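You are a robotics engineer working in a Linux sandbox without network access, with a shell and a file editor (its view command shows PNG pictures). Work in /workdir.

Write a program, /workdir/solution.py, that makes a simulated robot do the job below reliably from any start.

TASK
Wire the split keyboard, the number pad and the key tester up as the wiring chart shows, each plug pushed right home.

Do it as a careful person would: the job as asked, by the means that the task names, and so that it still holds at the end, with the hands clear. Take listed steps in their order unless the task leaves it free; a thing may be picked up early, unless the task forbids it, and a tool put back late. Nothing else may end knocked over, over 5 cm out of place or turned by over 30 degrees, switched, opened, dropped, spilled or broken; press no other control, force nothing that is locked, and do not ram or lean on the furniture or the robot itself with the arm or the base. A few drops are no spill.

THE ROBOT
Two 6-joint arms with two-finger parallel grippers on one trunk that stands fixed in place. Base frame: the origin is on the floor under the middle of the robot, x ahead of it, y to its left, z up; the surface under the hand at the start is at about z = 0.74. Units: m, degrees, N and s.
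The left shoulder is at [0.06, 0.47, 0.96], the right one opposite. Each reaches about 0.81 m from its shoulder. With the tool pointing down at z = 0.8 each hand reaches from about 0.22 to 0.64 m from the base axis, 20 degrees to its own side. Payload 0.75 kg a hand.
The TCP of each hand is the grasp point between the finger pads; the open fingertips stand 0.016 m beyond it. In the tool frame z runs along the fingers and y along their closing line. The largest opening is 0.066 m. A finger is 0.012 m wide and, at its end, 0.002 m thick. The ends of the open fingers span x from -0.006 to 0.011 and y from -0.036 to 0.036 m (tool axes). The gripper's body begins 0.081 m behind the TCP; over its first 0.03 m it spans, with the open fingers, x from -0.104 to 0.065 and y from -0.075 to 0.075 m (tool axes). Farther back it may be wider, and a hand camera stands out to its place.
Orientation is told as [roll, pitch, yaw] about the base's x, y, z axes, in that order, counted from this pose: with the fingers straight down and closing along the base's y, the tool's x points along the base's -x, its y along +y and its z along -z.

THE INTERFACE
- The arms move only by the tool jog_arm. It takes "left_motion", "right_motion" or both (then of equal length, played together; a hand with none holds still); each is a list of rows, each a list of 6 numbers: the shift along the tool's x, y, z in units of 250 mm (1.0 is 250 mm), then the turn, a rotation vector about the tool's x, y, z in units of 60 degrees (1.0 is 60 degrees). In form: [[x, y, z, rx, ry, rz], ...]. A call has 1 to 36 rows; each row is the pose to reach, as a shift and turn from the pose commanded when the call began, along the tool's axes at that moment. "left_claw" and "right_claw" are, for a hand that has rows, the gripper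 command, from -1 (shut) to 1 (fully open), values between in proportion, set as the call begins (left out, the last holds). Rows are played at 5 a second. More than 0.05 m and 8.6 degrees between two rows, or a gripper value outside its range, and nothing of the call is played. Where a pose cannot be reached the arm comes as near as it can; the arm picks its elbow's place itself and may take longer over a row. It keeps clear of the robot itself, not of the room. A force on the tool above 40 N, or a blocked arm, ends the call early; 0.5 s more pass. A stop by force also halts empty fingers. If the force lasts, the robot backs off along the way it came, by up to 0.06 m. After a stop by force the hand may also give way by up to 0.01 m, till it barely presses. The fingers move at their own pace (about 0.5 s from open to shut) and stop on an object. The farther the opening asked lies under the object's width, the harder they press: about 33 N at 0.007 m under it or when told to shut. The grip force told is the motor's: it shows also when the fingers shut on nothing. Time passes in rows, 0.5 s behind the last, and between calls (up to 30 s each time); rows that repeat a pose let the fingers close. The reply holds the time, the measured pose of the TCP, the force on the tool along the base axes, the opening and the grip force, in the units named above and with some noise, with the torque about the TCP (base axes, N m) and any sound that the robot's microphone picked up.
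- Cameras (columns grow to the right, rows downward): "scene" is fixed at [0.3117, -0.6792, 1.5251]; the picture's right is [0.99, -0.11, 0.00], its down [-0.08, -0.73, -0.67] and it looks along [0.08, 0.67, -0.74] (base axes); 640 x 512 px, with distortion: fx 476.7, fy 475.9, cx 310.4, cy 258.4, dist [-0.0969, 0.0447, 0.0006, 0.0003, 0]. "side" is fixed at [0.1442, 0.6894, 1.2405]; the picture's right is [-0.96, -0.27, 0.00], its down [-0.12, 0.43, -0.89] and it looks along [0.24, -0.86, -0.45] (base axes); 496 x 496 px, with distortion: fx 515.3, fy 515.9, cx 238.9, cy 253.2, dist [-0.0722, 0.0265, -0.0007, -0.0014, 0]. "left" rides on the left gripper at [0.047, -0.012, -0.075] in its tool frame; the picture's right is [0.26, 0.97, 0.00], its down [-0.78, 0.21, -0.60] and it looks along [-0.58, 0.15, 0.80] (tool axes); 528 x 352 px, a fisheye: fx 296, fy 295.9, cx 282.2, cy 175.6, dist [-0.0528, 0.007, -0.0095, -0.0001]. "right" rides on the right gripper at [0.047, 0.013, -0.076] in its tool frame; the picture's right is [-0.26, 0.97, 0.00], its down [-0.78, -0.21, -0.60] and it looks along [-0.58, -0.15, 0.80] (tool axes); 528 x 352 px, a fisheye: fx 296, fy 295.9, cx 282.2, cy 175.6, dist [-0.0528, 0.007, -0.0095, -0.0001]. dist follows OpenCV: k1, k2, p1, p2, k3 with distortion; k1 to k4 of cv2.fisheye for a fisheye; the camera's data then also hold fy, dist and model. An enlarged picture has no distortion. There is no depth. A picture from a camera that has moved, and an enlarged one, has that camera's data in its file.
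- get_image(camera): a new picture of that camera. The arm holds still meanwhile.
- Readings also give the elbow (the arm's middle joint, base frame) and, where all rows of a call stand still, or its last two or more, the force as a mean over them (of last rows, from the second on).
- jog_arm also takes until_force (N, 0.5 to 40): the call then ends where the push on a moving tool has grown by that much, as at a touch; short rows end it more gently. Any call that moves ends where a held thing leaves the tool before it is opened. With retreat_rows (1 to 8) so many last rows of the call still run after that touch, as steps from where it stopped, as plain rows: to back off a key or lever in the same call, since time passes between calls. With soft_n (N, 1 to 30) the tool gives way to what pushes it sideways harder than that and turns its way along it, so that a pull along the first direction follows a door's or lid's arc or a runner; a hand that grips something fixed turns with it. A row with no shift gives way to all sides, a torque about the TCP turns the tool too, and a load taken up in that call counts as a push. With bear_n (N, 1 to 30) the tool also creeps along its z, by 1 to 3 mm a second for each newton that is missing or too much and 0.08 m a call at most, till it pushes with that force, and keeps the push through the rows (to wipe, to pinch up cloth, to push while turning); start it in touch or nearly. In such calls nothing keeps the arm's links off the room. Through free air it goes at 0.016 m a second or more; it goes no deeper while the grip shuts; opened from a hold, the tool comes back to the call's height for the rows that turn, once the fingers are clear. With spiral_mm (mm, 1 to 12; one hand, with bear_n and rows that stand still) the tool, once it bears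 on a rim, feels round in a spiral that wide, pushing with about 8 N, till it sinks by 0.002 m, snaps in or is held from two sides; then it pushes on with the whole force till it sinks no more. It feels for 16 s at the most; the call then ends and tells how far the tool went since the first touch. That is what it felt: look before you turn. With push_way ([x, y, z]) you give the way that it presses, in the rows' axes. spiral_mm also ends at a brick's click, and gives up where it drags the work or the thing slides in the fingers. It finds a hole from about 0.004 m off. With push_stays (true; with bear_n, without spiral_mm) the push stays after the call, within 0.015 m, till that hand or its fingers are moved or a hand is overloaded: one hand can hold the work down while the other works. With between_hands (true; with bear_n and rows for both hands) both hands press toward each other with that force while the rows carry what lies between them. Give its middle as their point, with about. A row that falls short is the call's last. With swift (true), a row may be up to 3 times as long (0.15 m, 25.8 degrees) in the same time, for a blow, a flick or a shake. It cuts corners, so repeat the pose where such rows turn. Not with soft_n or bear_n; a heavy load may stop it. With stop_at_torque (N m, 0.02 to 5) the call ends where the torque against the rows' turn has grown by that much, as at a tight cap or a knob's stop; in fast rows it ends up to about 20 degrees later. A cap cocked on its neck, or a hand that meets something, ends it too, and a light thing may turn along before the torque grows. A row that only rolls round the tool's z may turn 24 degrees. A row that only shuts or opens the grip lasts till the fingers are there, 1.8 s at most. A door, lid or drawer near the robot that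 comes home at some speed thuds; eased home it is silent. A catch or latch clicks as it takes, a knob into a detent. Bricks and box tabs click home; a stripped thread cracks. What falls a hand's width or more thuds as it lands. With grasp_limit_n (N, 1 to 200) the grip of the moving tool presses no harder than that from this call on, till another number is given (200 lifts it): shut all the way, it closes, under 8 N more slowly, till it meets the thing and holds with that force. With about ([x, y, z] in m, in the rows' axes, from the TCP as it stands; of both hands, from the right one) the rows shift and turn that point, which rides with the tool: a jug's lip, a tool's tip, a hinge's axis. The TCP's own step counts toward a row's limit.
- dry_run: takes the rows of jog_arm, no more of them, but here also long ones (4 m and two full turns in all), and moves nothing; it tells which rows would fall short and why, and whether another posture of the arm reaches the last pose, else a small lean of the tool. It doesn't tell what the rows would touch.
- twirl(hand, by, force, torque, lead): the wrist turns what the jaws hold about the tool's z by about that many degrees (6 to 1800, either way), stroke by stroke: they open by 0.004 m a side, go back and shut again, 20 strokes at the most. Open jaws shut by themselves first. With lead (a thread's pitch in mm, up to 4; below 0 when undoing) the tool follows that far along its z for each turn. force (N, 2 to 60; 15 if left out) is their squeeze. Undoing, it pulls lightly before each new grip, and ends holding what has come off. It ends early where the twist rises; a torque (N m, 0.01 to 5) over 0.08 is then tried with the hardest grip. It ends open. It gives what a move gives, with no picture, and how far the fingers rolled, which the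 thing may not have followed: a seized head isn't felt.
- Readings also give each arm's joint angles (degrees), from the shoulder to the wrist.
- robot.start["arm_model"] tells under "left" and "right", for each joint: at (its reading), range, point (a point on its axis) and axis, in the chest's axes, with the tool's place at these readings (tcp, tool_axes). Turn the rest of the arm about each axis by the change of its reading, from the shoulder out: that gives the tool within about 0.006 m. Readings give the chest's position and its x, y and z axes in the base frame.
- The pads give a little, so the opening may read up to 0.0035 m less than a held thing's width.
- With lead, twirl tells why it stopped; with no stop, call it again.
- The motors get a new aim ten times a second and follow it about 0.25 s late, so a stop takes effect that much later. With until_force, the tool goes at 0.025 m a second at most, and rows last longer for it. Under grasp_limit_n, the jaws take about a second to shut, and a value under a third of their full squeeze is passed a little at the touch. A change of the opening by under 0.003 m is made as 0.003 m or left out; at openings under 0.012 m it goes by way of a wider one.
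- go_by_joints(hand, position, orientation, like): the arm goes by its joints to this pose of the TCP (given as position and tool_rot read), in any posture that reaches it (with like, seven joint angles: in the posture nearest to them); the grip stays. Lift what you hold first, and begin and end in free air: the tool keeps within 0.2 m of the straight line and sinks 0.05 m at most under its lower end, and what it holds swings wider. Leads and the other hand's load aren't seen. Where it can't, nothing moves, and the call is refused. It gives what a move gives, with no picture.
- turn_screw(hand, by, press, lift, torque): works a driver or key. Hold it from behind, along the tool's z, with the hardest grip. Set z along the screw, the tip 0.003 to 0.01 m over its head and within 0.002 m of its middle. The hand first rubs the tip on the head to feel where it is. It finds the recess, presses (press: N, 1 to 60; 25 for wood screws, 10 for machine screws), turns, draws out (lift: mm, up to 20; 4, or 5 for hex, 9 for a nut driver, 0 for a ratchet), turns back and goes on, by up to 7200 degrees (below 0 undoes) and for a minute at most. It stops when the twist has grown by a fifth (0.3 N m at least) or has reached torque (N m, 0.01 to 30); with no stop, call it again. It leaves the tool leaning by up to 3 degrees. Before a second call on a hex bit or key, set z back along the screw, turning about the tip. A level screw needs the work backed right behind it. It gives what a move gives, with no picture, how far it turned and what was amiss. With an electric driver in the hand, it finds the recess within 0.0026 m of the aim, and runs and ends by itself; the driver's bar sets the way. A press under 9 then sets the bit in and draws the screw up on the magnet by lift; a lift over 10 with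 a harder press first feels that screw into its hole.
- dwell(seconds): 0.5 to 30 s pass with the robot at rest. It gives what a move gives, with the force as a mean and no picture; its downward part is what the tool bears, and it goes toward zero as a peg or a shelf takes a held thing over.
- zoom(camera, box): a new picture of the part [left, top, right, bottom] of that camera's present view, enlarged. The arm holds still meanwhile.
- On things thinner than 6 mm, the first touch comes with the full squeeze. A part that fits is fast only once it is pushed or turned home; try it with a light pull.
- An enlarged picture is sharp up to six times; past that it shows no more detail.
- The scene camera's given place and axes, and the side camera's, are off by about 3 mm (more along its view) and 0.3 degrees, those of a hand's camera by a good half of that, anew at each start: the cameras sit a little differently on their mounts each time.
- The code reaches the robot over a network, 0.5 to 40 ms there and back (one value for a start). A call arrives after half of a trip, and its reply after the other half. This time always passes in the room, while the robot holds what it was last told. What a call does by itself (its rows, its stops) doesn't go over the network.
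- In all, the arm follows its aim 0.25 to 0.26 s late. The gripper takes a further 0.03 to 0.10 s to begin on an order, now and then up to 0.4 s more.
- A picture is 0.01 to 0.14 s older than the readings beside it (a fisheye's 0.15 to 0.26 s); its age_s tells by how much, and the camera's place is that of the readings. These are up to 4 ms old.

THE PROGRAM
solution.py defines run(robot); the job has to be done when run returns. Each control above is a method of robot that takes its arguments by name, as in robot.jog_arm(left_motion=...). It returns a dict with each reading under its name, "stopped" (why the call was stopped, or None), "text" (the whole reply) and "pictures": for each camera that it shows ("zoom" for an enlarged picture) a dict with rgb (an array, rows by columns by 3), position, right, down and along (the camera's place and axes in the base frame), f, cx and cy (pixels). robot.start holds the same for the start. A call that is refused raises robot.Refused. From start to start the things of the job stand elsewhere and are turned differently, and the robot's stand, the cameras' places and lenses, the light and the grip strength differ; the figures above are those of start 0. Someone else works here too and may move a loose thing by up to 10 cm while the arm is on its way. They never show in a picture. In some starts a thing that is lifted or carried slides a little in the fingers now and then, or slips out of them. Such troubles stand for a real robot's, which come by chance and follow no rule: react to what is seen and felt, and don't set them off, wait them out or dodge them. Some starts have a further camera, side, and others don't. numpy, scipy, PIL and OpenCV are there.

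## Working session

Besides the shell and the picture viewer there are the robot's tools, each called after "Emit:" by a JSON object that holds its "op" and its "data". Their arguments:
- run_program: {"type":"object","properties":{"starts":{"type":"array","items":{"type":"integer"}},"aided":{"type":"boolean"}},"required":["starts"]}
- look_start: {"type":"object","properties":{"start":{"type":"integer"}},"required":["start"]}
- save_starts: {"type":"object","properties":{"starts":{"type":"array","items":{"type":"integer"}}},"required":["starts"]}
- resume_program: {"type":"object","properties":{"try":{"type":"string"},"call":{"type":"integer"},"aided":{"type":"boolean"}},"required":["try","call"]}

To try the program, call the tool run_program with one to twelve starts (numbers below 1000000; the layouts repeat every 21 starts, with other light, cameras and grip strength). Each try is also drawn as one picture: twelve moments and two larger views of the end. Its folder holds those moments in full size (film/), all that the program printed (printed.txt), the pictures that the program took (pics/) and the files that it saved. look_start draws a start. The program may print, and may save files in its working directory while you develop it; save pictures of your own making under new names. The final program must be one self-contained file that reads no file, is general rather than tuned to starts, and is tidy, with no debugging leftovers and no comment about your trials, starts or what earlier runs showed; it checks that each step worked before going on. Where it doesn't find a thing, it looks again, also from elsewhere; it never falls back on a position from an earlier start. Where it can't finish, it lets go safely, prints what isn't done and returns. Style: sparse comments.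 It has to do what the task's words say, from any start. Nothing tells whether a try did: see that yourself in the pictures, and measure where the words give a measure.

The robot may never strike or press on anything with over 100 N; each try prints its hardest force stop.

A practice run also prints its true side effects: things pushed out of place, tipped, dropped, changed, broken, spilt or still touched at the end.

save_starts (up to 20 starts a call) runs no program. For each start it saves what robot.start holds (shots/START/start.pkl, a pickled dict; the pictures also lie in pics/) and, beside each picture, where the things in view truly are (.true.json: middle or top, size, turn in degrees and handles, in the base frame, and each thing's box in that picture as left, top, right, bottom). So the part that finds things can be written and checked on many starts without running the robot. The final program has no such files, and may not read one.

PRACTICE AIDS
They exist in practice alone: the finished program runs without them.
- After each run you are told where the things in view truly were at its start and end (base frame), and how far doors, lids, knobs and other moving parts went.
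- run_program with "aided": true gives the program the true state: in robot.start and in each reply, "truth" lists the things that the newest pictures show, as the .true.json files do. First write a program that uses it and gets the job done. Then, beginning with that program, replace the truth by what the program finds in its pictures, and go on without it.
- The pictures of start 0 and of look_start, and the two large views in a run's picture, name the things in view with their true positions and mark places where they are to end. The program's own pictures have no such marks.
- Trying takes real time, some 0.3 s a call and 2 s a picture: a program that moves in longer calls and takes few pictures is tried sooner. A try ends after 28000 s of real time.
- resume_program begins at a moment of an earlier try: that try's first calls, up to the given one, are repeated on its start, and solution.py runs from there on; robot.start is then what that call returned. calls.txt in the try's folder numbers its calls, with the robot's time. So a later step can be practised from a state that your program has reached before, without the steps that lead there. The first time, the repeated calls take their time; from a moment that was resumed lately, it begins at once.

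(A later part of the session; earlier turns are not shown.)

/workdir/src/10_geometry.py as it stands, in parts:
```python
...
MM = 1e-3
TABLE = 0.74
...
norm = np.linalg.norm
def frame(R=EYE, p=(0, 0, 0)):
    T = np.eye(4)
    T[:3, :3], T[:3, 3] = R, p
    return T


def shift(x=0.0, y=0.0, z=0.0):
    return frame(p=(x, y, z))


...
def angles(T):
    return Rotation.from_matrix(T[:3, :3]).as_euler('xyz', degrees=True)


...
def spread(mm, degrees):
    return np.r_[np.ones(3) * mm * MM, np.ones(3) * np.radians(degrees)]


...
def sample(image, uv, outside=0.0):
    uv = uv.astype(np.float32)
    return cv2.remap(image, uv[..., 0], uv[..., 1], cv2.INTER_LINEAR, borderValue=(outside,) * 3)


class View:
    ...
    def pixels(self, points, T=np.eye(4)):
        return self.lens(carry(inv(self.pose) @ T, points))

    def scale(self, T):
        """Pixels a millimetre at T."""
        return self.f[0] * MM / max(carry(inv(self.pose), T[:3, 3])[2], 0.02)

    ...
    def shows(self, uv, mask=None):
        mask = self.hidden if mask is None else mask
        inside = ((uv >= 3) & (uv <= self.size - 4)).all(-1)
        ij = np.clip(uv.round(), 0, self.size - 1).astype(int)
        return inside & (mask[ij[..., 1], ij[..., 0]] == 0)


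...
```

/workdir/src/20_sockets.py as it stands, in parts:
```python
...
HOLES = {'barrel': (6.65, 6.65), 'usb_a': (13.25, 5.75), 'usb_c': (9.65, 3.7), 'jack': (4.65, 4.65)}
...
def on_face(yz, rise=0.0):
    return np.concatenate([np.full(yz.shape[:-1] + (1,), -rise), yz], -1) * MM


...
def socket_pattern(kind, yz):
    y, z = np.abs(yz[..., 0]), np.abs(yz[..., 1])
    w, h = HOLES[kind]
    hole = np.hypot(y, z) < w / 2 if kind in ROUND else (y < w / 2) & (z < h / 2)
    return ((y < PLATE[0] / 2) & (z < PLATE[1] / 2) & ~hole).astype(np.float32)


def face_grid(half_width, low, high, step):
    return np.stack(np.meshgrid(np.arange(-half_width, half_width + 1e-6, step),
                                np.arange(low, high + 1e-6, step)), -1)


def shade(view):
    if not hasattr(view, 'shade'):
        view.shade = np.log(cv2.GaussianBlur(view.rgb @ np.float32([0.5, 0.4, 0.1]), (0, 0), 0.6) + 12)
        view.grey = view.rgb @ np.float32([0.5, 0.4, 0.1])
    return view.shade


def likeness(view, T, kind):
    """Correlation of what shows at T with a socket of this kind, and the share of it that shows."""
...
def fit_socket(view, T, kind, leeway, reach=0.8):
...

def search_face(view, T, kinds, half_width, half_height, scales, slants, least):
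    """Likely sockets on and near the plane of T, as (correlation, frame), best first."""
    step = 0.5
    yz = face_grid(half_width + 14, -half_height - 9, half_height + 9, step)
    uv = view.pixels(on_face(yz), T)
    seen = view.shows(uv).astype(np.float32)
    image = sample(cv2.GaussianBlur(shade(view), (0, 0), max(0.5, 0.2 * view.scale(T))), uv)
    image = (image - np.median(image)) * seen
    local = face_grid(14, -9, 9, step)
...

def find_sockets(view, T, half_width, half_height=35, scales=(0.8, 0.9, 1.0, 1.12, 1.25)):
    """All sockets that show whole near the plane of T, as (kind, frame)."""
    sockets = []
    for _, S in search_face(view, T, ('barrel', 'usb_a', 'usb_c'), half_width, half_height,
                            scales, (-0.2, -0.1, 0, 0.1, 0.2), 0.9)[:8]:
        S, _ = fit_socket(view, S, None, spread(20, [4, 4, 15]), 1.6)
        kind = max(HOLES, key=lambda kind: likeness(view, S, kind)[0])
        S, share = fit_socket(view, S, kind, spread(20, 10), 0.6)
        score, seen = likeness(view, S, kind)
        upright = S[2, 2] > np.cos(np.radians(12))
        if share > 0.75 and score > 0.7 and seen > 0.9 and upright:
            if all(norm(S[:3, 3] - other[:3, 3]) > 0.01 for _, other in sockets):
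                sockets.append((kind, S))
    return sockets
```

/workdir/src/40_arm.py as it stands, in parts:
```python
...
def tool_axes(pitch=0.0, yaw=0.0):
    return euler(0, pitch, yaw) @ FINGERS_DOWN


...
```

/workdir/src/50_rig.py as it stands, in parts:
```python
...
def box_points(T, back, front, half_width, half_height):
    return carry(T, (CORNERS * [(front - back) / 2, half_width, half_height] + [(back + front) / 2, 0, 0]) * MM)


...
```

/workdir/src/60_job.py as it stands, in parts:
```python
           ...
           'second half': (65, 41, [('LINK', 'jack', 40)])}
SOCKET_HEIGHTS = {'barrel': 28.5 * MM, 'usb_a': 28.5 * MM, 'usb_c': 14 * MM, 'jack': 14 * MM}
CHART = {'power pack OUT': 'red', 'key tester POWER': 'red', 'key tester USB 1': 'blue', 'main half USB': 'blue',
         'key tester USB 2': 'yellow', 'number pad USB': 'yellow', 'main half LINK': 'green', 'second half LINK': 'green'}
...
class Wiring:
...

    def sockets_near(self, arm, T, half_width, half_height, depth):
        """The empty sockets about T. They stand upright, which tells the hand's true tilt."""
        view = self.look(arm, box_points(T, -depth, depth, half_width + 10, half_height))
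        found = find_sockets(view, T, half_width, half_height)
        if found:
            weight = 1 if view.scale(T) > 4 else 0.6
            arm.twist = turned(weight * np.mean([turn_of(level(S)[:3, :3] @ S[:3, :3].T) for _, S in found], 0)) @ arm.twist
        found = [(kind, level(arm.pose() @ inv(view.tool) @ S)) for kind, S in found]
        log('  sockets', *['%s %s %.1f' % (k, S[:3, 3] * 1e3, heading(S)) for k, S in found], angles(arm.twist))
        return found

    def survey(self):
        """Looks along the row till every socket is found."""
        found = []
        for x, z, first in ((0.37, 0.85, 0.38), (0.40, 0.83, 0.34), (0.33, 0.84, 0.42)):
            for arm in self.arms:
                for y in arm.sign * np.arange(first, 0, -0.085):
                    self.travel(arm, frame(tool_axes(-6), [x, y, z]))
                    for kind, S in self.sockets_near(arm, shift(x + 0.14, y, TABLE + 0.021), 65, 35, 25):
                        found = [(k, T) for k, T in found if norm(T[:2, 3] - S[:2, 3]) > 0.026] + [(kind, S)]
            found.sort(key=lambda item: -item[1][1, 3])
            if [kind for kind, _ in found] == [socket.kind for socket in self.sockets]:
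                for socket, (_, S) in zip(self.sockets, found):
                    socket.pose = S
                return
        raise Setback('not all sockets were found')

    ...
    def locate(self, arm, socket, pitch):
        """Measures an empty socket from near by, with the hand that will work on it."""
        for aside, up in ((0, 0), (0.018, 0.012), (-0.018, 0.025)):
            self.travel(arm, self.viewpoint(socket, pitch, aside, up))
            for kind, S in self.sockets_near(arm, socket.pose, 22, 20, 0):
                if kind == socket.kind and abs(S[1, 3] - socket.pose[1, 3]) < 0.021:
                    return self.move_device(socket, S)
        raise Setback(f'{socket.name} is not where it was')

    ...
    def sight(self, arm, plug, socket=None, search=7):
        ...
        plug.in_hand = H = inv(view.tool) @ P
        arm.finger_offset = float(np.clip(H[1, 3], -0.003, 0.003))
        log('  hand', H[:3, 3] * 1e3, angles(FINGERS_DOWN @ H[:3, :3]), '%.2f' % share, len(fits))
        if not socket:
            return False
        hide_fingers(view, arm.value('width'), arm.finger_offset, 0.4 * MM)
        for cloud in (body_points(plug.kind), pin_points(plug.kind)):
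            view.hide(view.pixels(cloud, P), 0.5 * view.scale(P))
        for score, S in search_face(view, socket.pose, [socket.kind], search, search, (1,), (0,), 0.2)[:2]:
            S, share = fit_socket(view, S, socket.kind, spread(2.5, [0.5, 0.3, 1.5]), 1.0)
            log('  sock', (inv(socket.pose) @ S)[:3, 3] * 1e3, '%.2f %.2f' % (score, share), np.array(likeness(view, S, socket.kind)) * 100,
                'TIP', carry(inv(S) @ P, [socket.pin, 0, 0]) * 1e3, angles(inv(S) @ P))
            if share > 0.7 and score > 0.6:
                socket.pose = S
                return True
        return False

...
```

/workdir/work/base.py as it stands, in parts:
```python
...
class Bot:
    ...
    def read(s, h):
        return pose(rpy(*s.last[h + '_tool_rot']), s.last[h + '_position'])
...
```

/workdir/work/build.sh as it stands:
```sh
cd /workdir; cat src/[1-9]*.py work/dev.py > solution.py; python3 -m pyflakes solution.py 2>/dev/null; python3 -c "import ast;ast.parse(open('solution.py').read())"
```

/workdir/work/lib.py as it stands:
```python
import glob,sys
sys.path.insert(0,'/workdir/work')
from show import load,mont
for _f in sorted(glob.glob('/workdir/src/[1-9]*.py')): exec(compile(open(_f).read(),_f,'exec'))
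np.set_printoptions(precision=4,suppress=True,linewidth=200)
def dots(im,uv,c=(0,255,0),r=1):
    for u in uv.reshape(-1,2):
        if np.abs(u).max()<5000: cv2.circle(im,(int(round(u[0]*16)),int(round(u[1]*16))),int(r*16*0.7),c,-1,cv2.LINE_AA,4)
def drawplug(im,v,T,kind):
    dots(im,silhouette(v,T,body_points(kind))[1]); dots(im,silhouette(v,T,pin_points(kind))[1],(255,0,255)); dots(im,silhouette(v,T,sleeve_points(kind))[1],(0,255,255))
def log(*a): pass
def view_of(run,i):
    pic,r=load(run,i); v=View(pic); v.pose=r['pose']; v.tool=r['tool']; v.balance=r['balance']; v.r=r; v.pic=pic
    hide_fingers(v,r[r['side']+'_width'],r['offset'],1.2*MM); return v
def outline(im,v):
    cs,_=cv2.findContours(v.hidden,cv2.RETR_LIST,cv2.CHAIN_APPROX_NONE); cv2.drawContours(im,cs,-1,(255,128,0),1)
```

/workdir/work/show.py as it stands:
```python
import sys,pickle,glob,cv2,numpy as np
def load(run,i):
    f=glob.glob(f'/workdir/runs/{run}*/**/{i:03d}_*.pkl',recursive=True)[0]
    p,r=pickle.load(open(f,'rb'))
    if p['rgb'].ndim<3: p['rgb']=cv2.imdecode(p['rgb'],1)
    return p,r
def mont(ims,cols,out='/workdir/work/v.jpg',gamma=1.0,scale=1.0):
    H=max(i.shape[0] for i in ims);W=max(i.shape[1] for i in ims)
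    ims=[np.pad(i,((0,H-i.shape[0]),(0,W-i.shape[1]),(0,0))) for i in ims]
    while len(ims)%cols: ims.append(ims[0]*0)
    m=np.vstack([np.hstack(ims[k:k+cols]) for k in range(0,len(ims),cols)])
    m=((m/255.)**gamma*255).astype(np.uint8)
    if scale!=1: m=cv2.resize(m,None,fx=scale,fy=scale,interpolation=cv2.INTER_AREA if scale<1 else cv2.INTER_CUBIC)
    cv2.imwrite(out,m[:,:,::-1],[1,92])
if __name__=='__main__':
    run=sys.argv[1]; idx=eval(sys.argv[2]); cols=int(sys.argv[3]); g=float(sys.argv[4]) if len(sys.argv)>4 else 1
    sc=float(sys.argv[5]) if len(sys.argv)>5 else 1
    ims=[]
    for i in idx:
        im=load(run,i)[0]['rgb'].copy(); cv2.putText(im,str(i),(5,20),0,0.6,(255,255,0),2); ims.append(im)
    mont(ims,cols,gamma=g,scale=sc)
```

View /workdir/work/v.jpg

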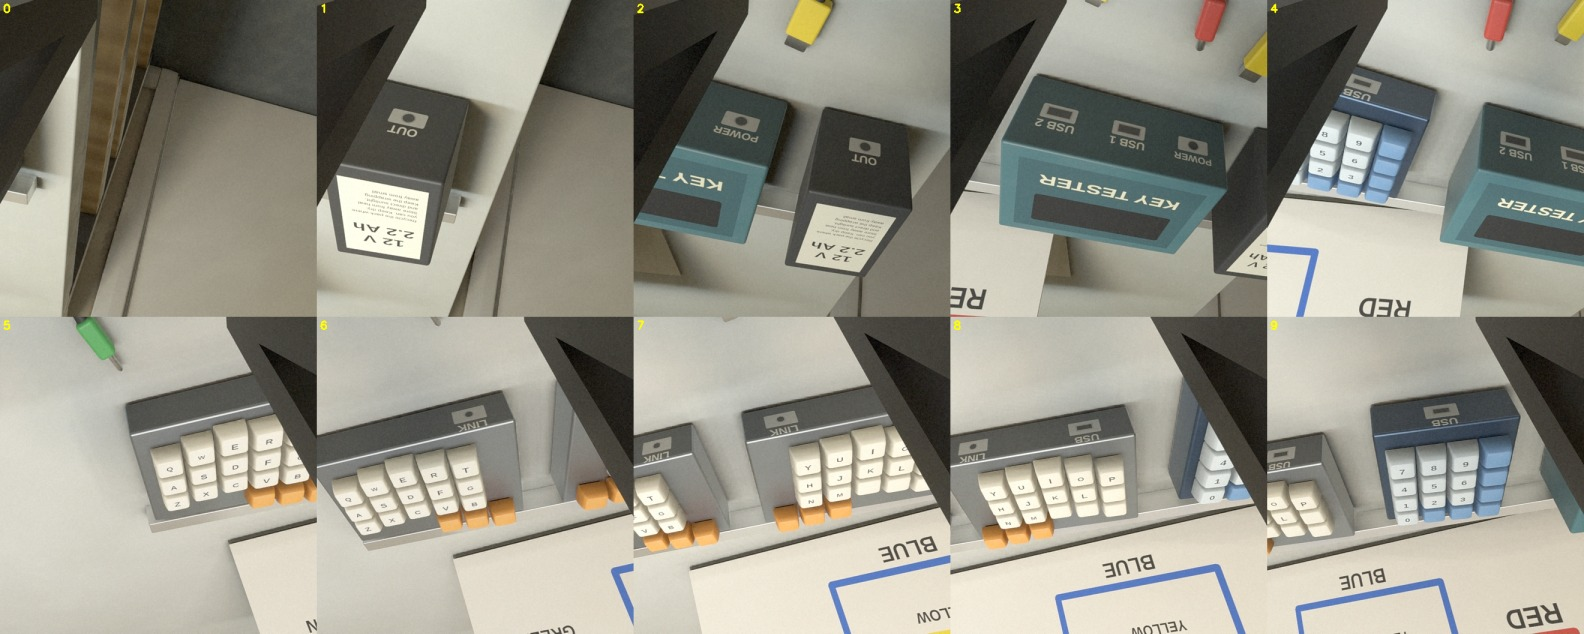

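```bash
cd /workdir && python3 - <<'E'
s=open('src/20_sockets.py').read()
s=s.replace("ROUND =","SOCKET_HEIGHTS = {'barrel': 28.5 * MM, 'usb_a': 28.5 * MM, 'usb_c': 14 * MM, 'jack': 14 * MM}\nROUND =")
i=s.index('def find_sockets')
s=s[:i]+'''def find_sockets(view, T, half_width, half_height, scales):
    """All sockets that show whole near the plane of T, as (kind, frame)."""
    sockets = []
    found = search_face(view, T, ('barrel', 'usb_a', 'usb_c'), half_width, half_height, scales, (-0.2, -0.1, 0, 0.1, 0.2), 0.9)
    for first, S in [item for item in found if -0.004 < item[1][2, 3] - TABLE < 0.046][:14]:
        S, _ = fit_socket(view, S, None, spread(20, [4, 4, 15]), 1.6)
        kind = max(HOLES, key=lambda kind: likeness(view, S, kind)[0])
        S, share = fit_socket(view, S, kind, spread(20, 10), 0.6)
        score, seen = likeness(view, S, kind)
        log('    cand', kind, S[:3, 3] * 1e3, angles(S), '%.2f %.2f %.2f %.2f' % (first, share, score, seen))
        upright = S[2, 2] > np.cos(np.radians(11)) and abs(S[2, 3] - TABLE - SOCKET_HEIGHTS[kind]) < 0.018
        if share > 0.75 and score > 0.7 and seen > 0.9 and upright:
            if all(norm(S[:3, 3] - other[:3, 3]) > 0.01 for _, other in sockets):
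                sockets.append((kind, S))
    return sockets
'''
open('src/20_sockets.py','w').write(s)
s=open('src/60_job.py').read()
import re
s=re.sub(r"SOCKET_HEIGHTS = .*\n","",s)
open('src/60_job.py','w').write(s)
E
cd work; cat > d8.py <<'E'
from lib import *
import lib,time
np.set_printoptions(precision=1)
def lg(*a):
    if float(a[-1].split()[2])>0.55: print(*a)
lib.log=lg
for i in [2,4,6,7,8,9,12,13,20,21,22]:
    v=view_of('012',i); y=v.tool[1,3]; t=time.time()
    print(i,v.tool[:3,3]*1e3)
    f=find_sockets(v,shift(0.51,y,TABLE+0.021),70,35,1.09**np.arange(-3,5))
    print('  =>',[k for k,_ in f],'%.1f'%(time.time()-t))
E
python3 d8.py
```

```text
2 [370.3 214.4 846.5]
    cand barrel [486.5 164.8 772.1] [ 0.4 -1.  -5.9] 0.90 1.00 0.95 1.00
    cand barrel [486.5 240.2 773.4] [ 0.5 -1.2 -1.3] 0.89 1.00 0.94 1.00
  => ['barrel', 'barrel'] 0.6
4 [369.5  45.7 843.8]
    cand usb_a [483.4  80.3 771.1] [ 0.3 -0.2 -4.7] 0.86 1.00 0.91 1.00
    cand jack [548.4 -24.4 744.9] [ 9.8 21.3  8.2] 0.58 0.75 0.68 1.00
    cand jack [583.  -30.4 738. ] [ -1.3  16.2 -10.5] 0.58 0.81 0.72 1.00
    cand jack [574.1  -3.9 746.2] [ 2.   9.4 -5.3] 0.56 0.67 0.69 1.00
    cand jack [542.6   0.5 751.5] [ 6.4 15.3  1.9] 0.54 0.62 0.63 1.00
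  => ['usb_a'] 0.7
6 [ 368.8 -297.6  848.9]
    cand jack [ 554.1 -290.6  735.6] [-1.2  8.4  1.2] 0.60 0.48 0.62 1.00
    cand jack [ 556.  -316.4  733.1] [-7.5 10.8 -8.3] 0.60 0.56 0.62 1.00
    cand jack [ 563.6 -314.3  744.4] [ 7.9 16.1 16.1] 0.56 0.73 0.72 1.00
    cand jack [ 561.9 -343.3  728.8] [-10.6  -5.  -10. ] 0.56 0.56 0.57 1.00
    cand jack [ 592.4 -314.6  741.1] [ 1.1 10.4  5.3] 0.55 0.76 0.72 1.00
    cand jack [ 566.3 -334.3  757.1] [1.8 1.5 6.4] 0.54 0.55 0.63 1.00
    cand jack [ 534.1 -332.4  764.2] [3.7 3.9 8.2] 0.54 0.57 0.58 1.00
    cand jack [ 596.1 -290.2  739.5] [1.4 9.9 5.1] 0.53 0.78 0.72 1.00
    cand jack [ 547.3 -356.7  758.2] [3.5 6.9 8.2] 0.53 0.52 0.59 1.00
    cand jack [ 575.6 -358.8  754.3] [2.7 2.5 7.2] 0.53 0.57 0.59 1.00
  => ['jack', 'jack'] 0.9
7 [ 368.2 -214.7  846.4]
    cand jack [ 479.6 -198.5  755.3] [-2. -1. -2.] 0.83 1.00 0.95 1.00
    cand jack [ 545.6 -188.9  762. ] [ 9.9 -1.3 14.9] 0.58 0.71 0.66 1.00
    cand jack [ 526.8 -188.   760.1] [ 8.3  7.7 12.3] 0.57 0.65 0.63 1.00
    cand jack [ 564.7 -166.9  761.9] [-3.8 -5.6 -5. ] 0.55 0.60 0.65 1.00
    cand jack [ 557.5 -164.3  752.3] [-5.5  6.4 -8.1] 0.54 0.59 0.62 1.00
    cand jack [ 541.2 -161.7  747.5] [ -6.6  19.2 -10.1] 0.54 0.65 0.61 1.00
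    cand jack [ 554.2 -141.   752.7] [-2.3  6.2 -2.6] 0.53 0.55 0.58 1.00
    cand jack [ 574.8 -143.1  754. ] [-0.4 -1.5  0.5] 0.50 0.46 0.59 1.00
    cand jack [ 573.5 -188.1  758.2] [-6.3 -4.7 -9. ] 0.49 0.67 0.64 1.00
  => ['jack'] 0.9
8 [ 368.5 -130.4  846. ]
    cand usb_c [ 484.5 -122.9  754.7] [-0.8 -0.9 -2. ] 0.89 1.00 0.93 1.00
    cand jack [ 541.3 -112.6  756.8] [ 8.7  4.5 11.8] 0.60 0.64 0.60 1.00
    cand jack [ 552.7 -135.   744.2] [ 8.  18.4 12.4] 0.59 0.77 0.69 1.00
    cand jack [ 581.2 -135.8  741. ] [ -9.3  10.6 -16.9] 0.56 0.75 0.74 1.00
    cand jack [ 573.3 -160.1  743.5] [ 5.7 11.   8. ] 0.56 0.66 0.67 1.00
    cand jack [ 533.6 -156.3  755. ] [10.3 11.3 14.9] 0.54 0.54 0.59 1.00
    cand jack [ 567.5 -182.8  748.8] [4.7 7.4 7. ] 0.53 0.56 0.57 1.00
    cand jack [ 534.8 -178.9  755.6] [ 6.1 10.8  8. ] 0.52 0.61 0.56 1.00
    cand jack [ 584.6 -111.9  743.2] [10.8  5.5 17.3] 0.50 0.69 0.73 1.00
  => ['usb_c'] 0.9
9 [370.8 -41.5 845.2]
    cand jack [561.6 -49.4 746.3] [ 0.1 10.1 -5.7] 0.60 0.77 0.70 1.00
    cand jack [559.5 -22.4 732.9] [11.3 11.6 12.4] 0.59 0.69 0.67 1.00
    cand jack [536.3 -46.8 747.9] [ 0.3 19.7 -5.2] 0.57 0.73 0.67 1.00
    cand jack [566.  -25.4 744.8] [16.2  6.9 21.3] 0.56 0.81 0.78 1.00
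    cand jack [585.6 -51.8 745.8] [ 0.8  1.8 -4.3] 0.53 0.68 0.68 1.00
    cand jack [525.2  -2.2 759.4] [ -4.8   9.1 -12.4] 0.53 0.56 0.56 1.00
    cand jack [557.8  -3.1 751.8] [ -3.1   5.7 -10.3] 0.52 0.60 0.61 1.00
    cand jack [587.4 -28.2 746.1] [-1.3  1.6 -7.6] 0.50 0.65 0.67 1.00
    cand jack [568.7  -6.8 758.9] [ -3.9  -5.3 -10.7] 0.48 0.60 0.59 1.00
  => ['jack'] 1.0
12 [400.6 175.1 825.1]
    cand barrel [486.3 165.  770.7] [-0.  -0.1 -5.5] 0.91 1.00 0.95 1.00
    cand usb_a [482.3 123.3 770.7] [-0.   0.1 -5.4] 0.68 1.00 0.92 0.81
    cand jack [556.7  97.6 748.7] [ 0.1 -1.3 -5.4] 0.53 0.58 0.61 0.91
  => ['barrel'] 0.7
13 [400.   87.6 827. ]
    cand usb_a [481.6  81.1 771.4] [-0.1 -0.  -5.2] 0.86 1.00 0.92 1.00
    cand usb_a [486.  123.  770.8] [ 0.3  0.2 -4.8] 0.85 1.00 0.90 1.00
  => ['usb_a', 'usb_a'] 0.6
20 [330.3 253.2 840.8]
    cand barrel [482.8 237.1 770.1] [-0.3 -0.4 -1.7] 0.90 1.00 0.95 1.00
  => ['barrel'] 0.5
21 [330.6 169.4 837.8]
    cand barrel [485.9 161.1 770. ] [-0.1 -0.2 -5.5] 0.89 1.00 0.95 1.00
    cand usb_a [481.6 119.5 770.2] [-0.2 -0.2 -5.5] 0.87 1.00 0.93 1.00
  => ['barrel', 'usb_a'] 0.4
22 [330.   83.3 835.1]
    cand usb_a [481.3  77.9 769.7] [ 0.2 -0.1 -4.9] 0.86 1.00 0.93 1.00
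    cand usb_a [485.6 119.7 769.3] [ 0.4 -0.  -4.5] 0.85 1.00 0.92 1.00
  => ['usb_a', 'usb_a'] 0.4
```

```bash
cd /workdir && python3 - <<'E'
s=open('src/20_sockets.py').read()
i=s.index('def search_face')
s=s[:i]+'''def search_face(view, T, kinds, half_width, half_height, slants, least):
    """Likely sockets in the plane of T, of which at least a given share shows: (correlation, frame), best first."""
    step = 0.5
    yz = face_grid(half_width + 14, -half_height - 9, half_height + 9, step)
    uv = view.pixels(on_face(yz), T)
    seen = view.shows(uv).astype(np.float32)
    image = sample(cv2.GaussianBlur(shade(view), (0, 0), max(0.5, 0.2 * view.scale(T))), uv)
    image = (image - np.median(image)) * seen
    local = face_grid(14, -9, 9, step)
    best = 0.0
    for slant in slants:
        warped = np.stack([local[..., 0], local[..., 1] - slant * local[..., 0]], -1)
        window = ((np.abs(warped[..., 0]) < 12) & (np.abs(warped[..., 1]) < 7.1)).astype(np.float32)
        count = cv2.matchTemplate(seen, window, cv2.TM_CCORR) + 1e-3
        mean = cv2.matchTemplate(image, window, cv2.TM_CCORR) / count
        variance = cv2.matchTemplate(image**2, window, cv2.TM_CCORR) / count - mean**2
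        for kind in kinds:
            pattern = socket_pattern(kind, warped)
            lit = cv2.matchTemplate(seen, pattern, cv2.TM_CCORR) / count
            both = cv2.matchTemplate(image, pattern, cv2.TM_CCORR) / count
            score = (both - mean * lit) / np.sqrt((np.abs(variance) + 0.002) * (np.abs(lit - lit**2) + 0.01))
            best = np.maximum(best, score * (count > least * window.sum()))
    peaks = np.argwhere((best > 0.45) & (best >= cv2.dilate(best, np.ones((9, 17), np.uint8))))
    middle = np.array(local.shape[:2]) // 2
    found = [(float(best[tuple(at)]), T @ shift(*on_face(yz[tuple(at + middle)]))) for at in peaks]
    return sorted(found, key=lambda item: -item[0])


def find_sockets(view, T, depth, half_width, half_height):
    """All sockets that show whole in a box about T (mm), as (kind, frame)."""
    found, tried, sockets = [], [], []
    for x in np.linspace(-depth, depth, 1 + 2 * int(np.ceil(depth / 14))):
        found += search_face(view, T @ shift(x * MM), ('barrel', 'usb_a', 'usb_c'), half_width, half_height,
                             (-0.2, -0.1, 0, 0.1, 0.2), 0.9)
    for first, S in sorted(found, key=lambda item: -item[0]):
        spot = view.pixels(S[:3, 3])
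        if len(tried) >= 8 or any(norm(spot - other) < 4 * view.scale(S) for other in tried):
            continue
        tried.append(spot)
        S, _ = fit_socket(view, S, None, spread(20, [4, 4, 15]), 1.6)
        kind = max(HOLES, key=lambda kind: likeness(view, S, kind)[0])
        S, share = fit_socket(view, S, kind, spread(20, 10), 0.6)
        score, seen = likeness(view, S, kind)
        upright = S[2, 2] > np.cos(np.radians(11)) and abs(S[2, 3] - TABLE - SOCKET_HEIGHTS[kind]) < 0.02
        log('    cand', kind, S[:3, 3] * 1e3, angles(S), '%.2f %.2f %.2f %.2f' % (first, share, score, seen)) if score > 0.7 else 0
        if share > 0.75 and score > 0.8 and seen > 0.9 and upright:
            if all(norm(S[:3, 3] - other[:3, 3]) > 0.01 for _, other in sockets):
                sockets.append((kind, S))
    return sockets
'''
open('src/20_sockets.py','w').write(s)
s=open('src/60_job.py').read()
s=s.replace("def sockets_near(self, arm, T, half_width, half_height, depth):","def sockets_near(self, arm, T, depth, half_width, half_height):")
s=s.replace("box_points(T, -depth, depth, half_width + 10, half_height))","box_points(T, -depth, depth, half_width + 10, half_height + 5))")
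s=s.replace("find_sockets(view, T, half_width, half_height)","find_sockets(view, T, depth, half_width, half_height)")
s=s.replace("shift(x + 0.14, y, TABLE + 0.021), 65, 35, 25)","shift(0.51, y, TABLE + 0.021), 56, 68, 22)")
s=s.replace("self.sockets_near(arm, socket.pose, 22, 20, 0)","self.sockets_near(arm, socket.pose, 12, 22, 14)")
s=s.replace("search, search, (1,), (0,), 0.2)","search, search, (0,), 0.2)")
s=s.replace("((0.37, 0.85, 0.38), (0.40, 0.83, 0.34), (0.33, 0.84, 0.42))","((0.36, 0.83, 0.37), (0.39, 0.82, 0.33), (0.33, 0.82, 0.41))")
s=s.replace("frame(tool_axes(-6), [x, y, z])","frame(tool_axes(-8), [x, y, z])")
open('src/60_job.py','w').write(s)
E
cd work; sed -i 's/,70,35,1.09\*\*np.arange(-3,5))/,56,68,22)/; s/\[2,4,6,7,8,9,12,13,20,21,22\]/[4,6,7,9]/' d8.py; python3 d8.py; cd ..; sh work/build.sh
```

```text
4 [369.5  45.7 843.8]
    cand usb_a [483.4  80.3 771.1] [ 0.3 -0.2 -4.7] 0.84 1.00 0.91 1.00
  => ['usb_a'] 0.8
6 [ 368.8 -297.6  848.9]
    cand jack [ 474.8 -280.4  754.6] [-1.8 -0.6  0.6] 0.83 1.00 0.95 1.00
    cand jack [ 563.1 -290.4  745.5] [ 7.3 13.9 15.5] 0.51 0.78 0.73 1.00
    cand jack [ 563.4 -314.3  744.5] [ 8.  15.9 16.2] 0.51 0.73 0.72 1.00
    cand jack [ 580.6 -313.3  748.7] [3.2 4.9 8.4] 0.50 0.69 0.71 1.00
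  => ['jack'] 0.8
7 [ 368.2 -214.7  846.4]
    cand jack [ 479.6 -198.5  755.3] [-2. -1. -2.] 0.84 1.00 0.95 1.00
    cand jack [ 478.4 -281.   757.4] [-2.4 -0.8  0.1] 0.84 1.00 0.95 1.00
    cand jack [ 536.7 -186.4  752.8] [15.3 10.4 23.9] 0.48 0.69 0.70 1.00
  => ['jack', 'jack'] 0.8
9 [370.8 -41.5 845.2]
    cand usb_c [475.7 -12.6 754. ] [-0.3 -0.7 -5.8] 0.89 1.00 0.94 1.00
    cand jack [561.7 -49.4 746.2] [ 0.2 10.2 -5.4] 0.54 0.77 0.70 1.00
    cand jack [565.9 -25.4 744.9] [16.2  6.8 21.4] 0.50 0.81 0.78 1.00
  => ['usb_c'] 0.8
```

Emit:
{"op": "run_program", "data": {"starts": [0], "aided": true}}

```text
start 0: the program ran to its end; ended at 887 s after 703 calls; force stops 1, the hardest at 40 N; side effects: none; picture: runs/013_start0/film.png
truly, at the start (base frame, m): red cable middle [0.319, 0.101, 0.743]; red plug middle [0.41, 0.156, 0.745], turned -87.0 degrees; red plug middle [0.416, 0.056, 0.745], turned -87.0 degrees; yellow cable middle [0.321, 0.167, 0.744]; yellow plug middle [0.424, 0.196, 0.744], turned -102.0 degrees; yellow plug middle [0.402, 0.099, 0.744], turned -102.0 degrees; blue cable middle [0.277, -0.125, 0.742]; blue plug middle [0.374, -0.021, 0.744], turned -85.0 degrees; blue plug middle [0.391, -0.21, 0.744], turned -84.0 degrees; green cable middle [0.319, -0.365, 0.743]; green plug middle [0.396, -0.289, 0.745], turned -73.0 degrees; green plug middle [0.426, -0.384, 0.745], turned -73.0 degrees; key tester middle [0.538, 0.128, 0.767], turned -93.0 degrees; power pack middle [0.538, 0.249, 0.773], turned -89.0 degrees; main keyboard half middle [0.535, -0.157, 0.761], turned -93.0 degrees; number pad middle [0.528, -0.015, 0.761], turned -96.0 degrees
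truly, at the end (base frame, m): red cable middle [0.394, 0.19, 0.756]; red plug middle [0.486, 0.25, 0.768], turned -86.0 degrees; red plug middle [0.486, 0.168, 0.768], turned -88.0 degrees; yellow cable middle [0.365, 0.126, 0.748]; yellow plug middle [0.459, 0.082, 0.745], turned -88.0 degrees; yellow plug middle [0.382, 0.082, 0.744], turned -112.0 degrees; blue cable middle [0.389, 0.0, 0.752]; blue plug middle [0.486, 0.127, 0.768], turned -90.0 degrees; blue plug middle [0.484, -0.124, 0.755], turned -90.0 degrees; green cable middle [0.425, -0.191, 0.752]; green plug middle [0.488, -0.199, 0.755], turned -90.0 degrees; green plug middle [0.488, -0.278, 0.755], turned -91.0 degrees; second keyboard half middle [0.549, -0.319, 0.761], turned -90.0 degrees; power pack middle [0.549, 0.251, 0.773], turned -90.0 degrees; main keyboard half middle [0.549, -0.159, 0.761], turned -90.0 degrees; key tester middle [0.549, 0.127, 0.767], turned -90.0 degrees
Not done: the yellow plug is not home in number pad USB.
```

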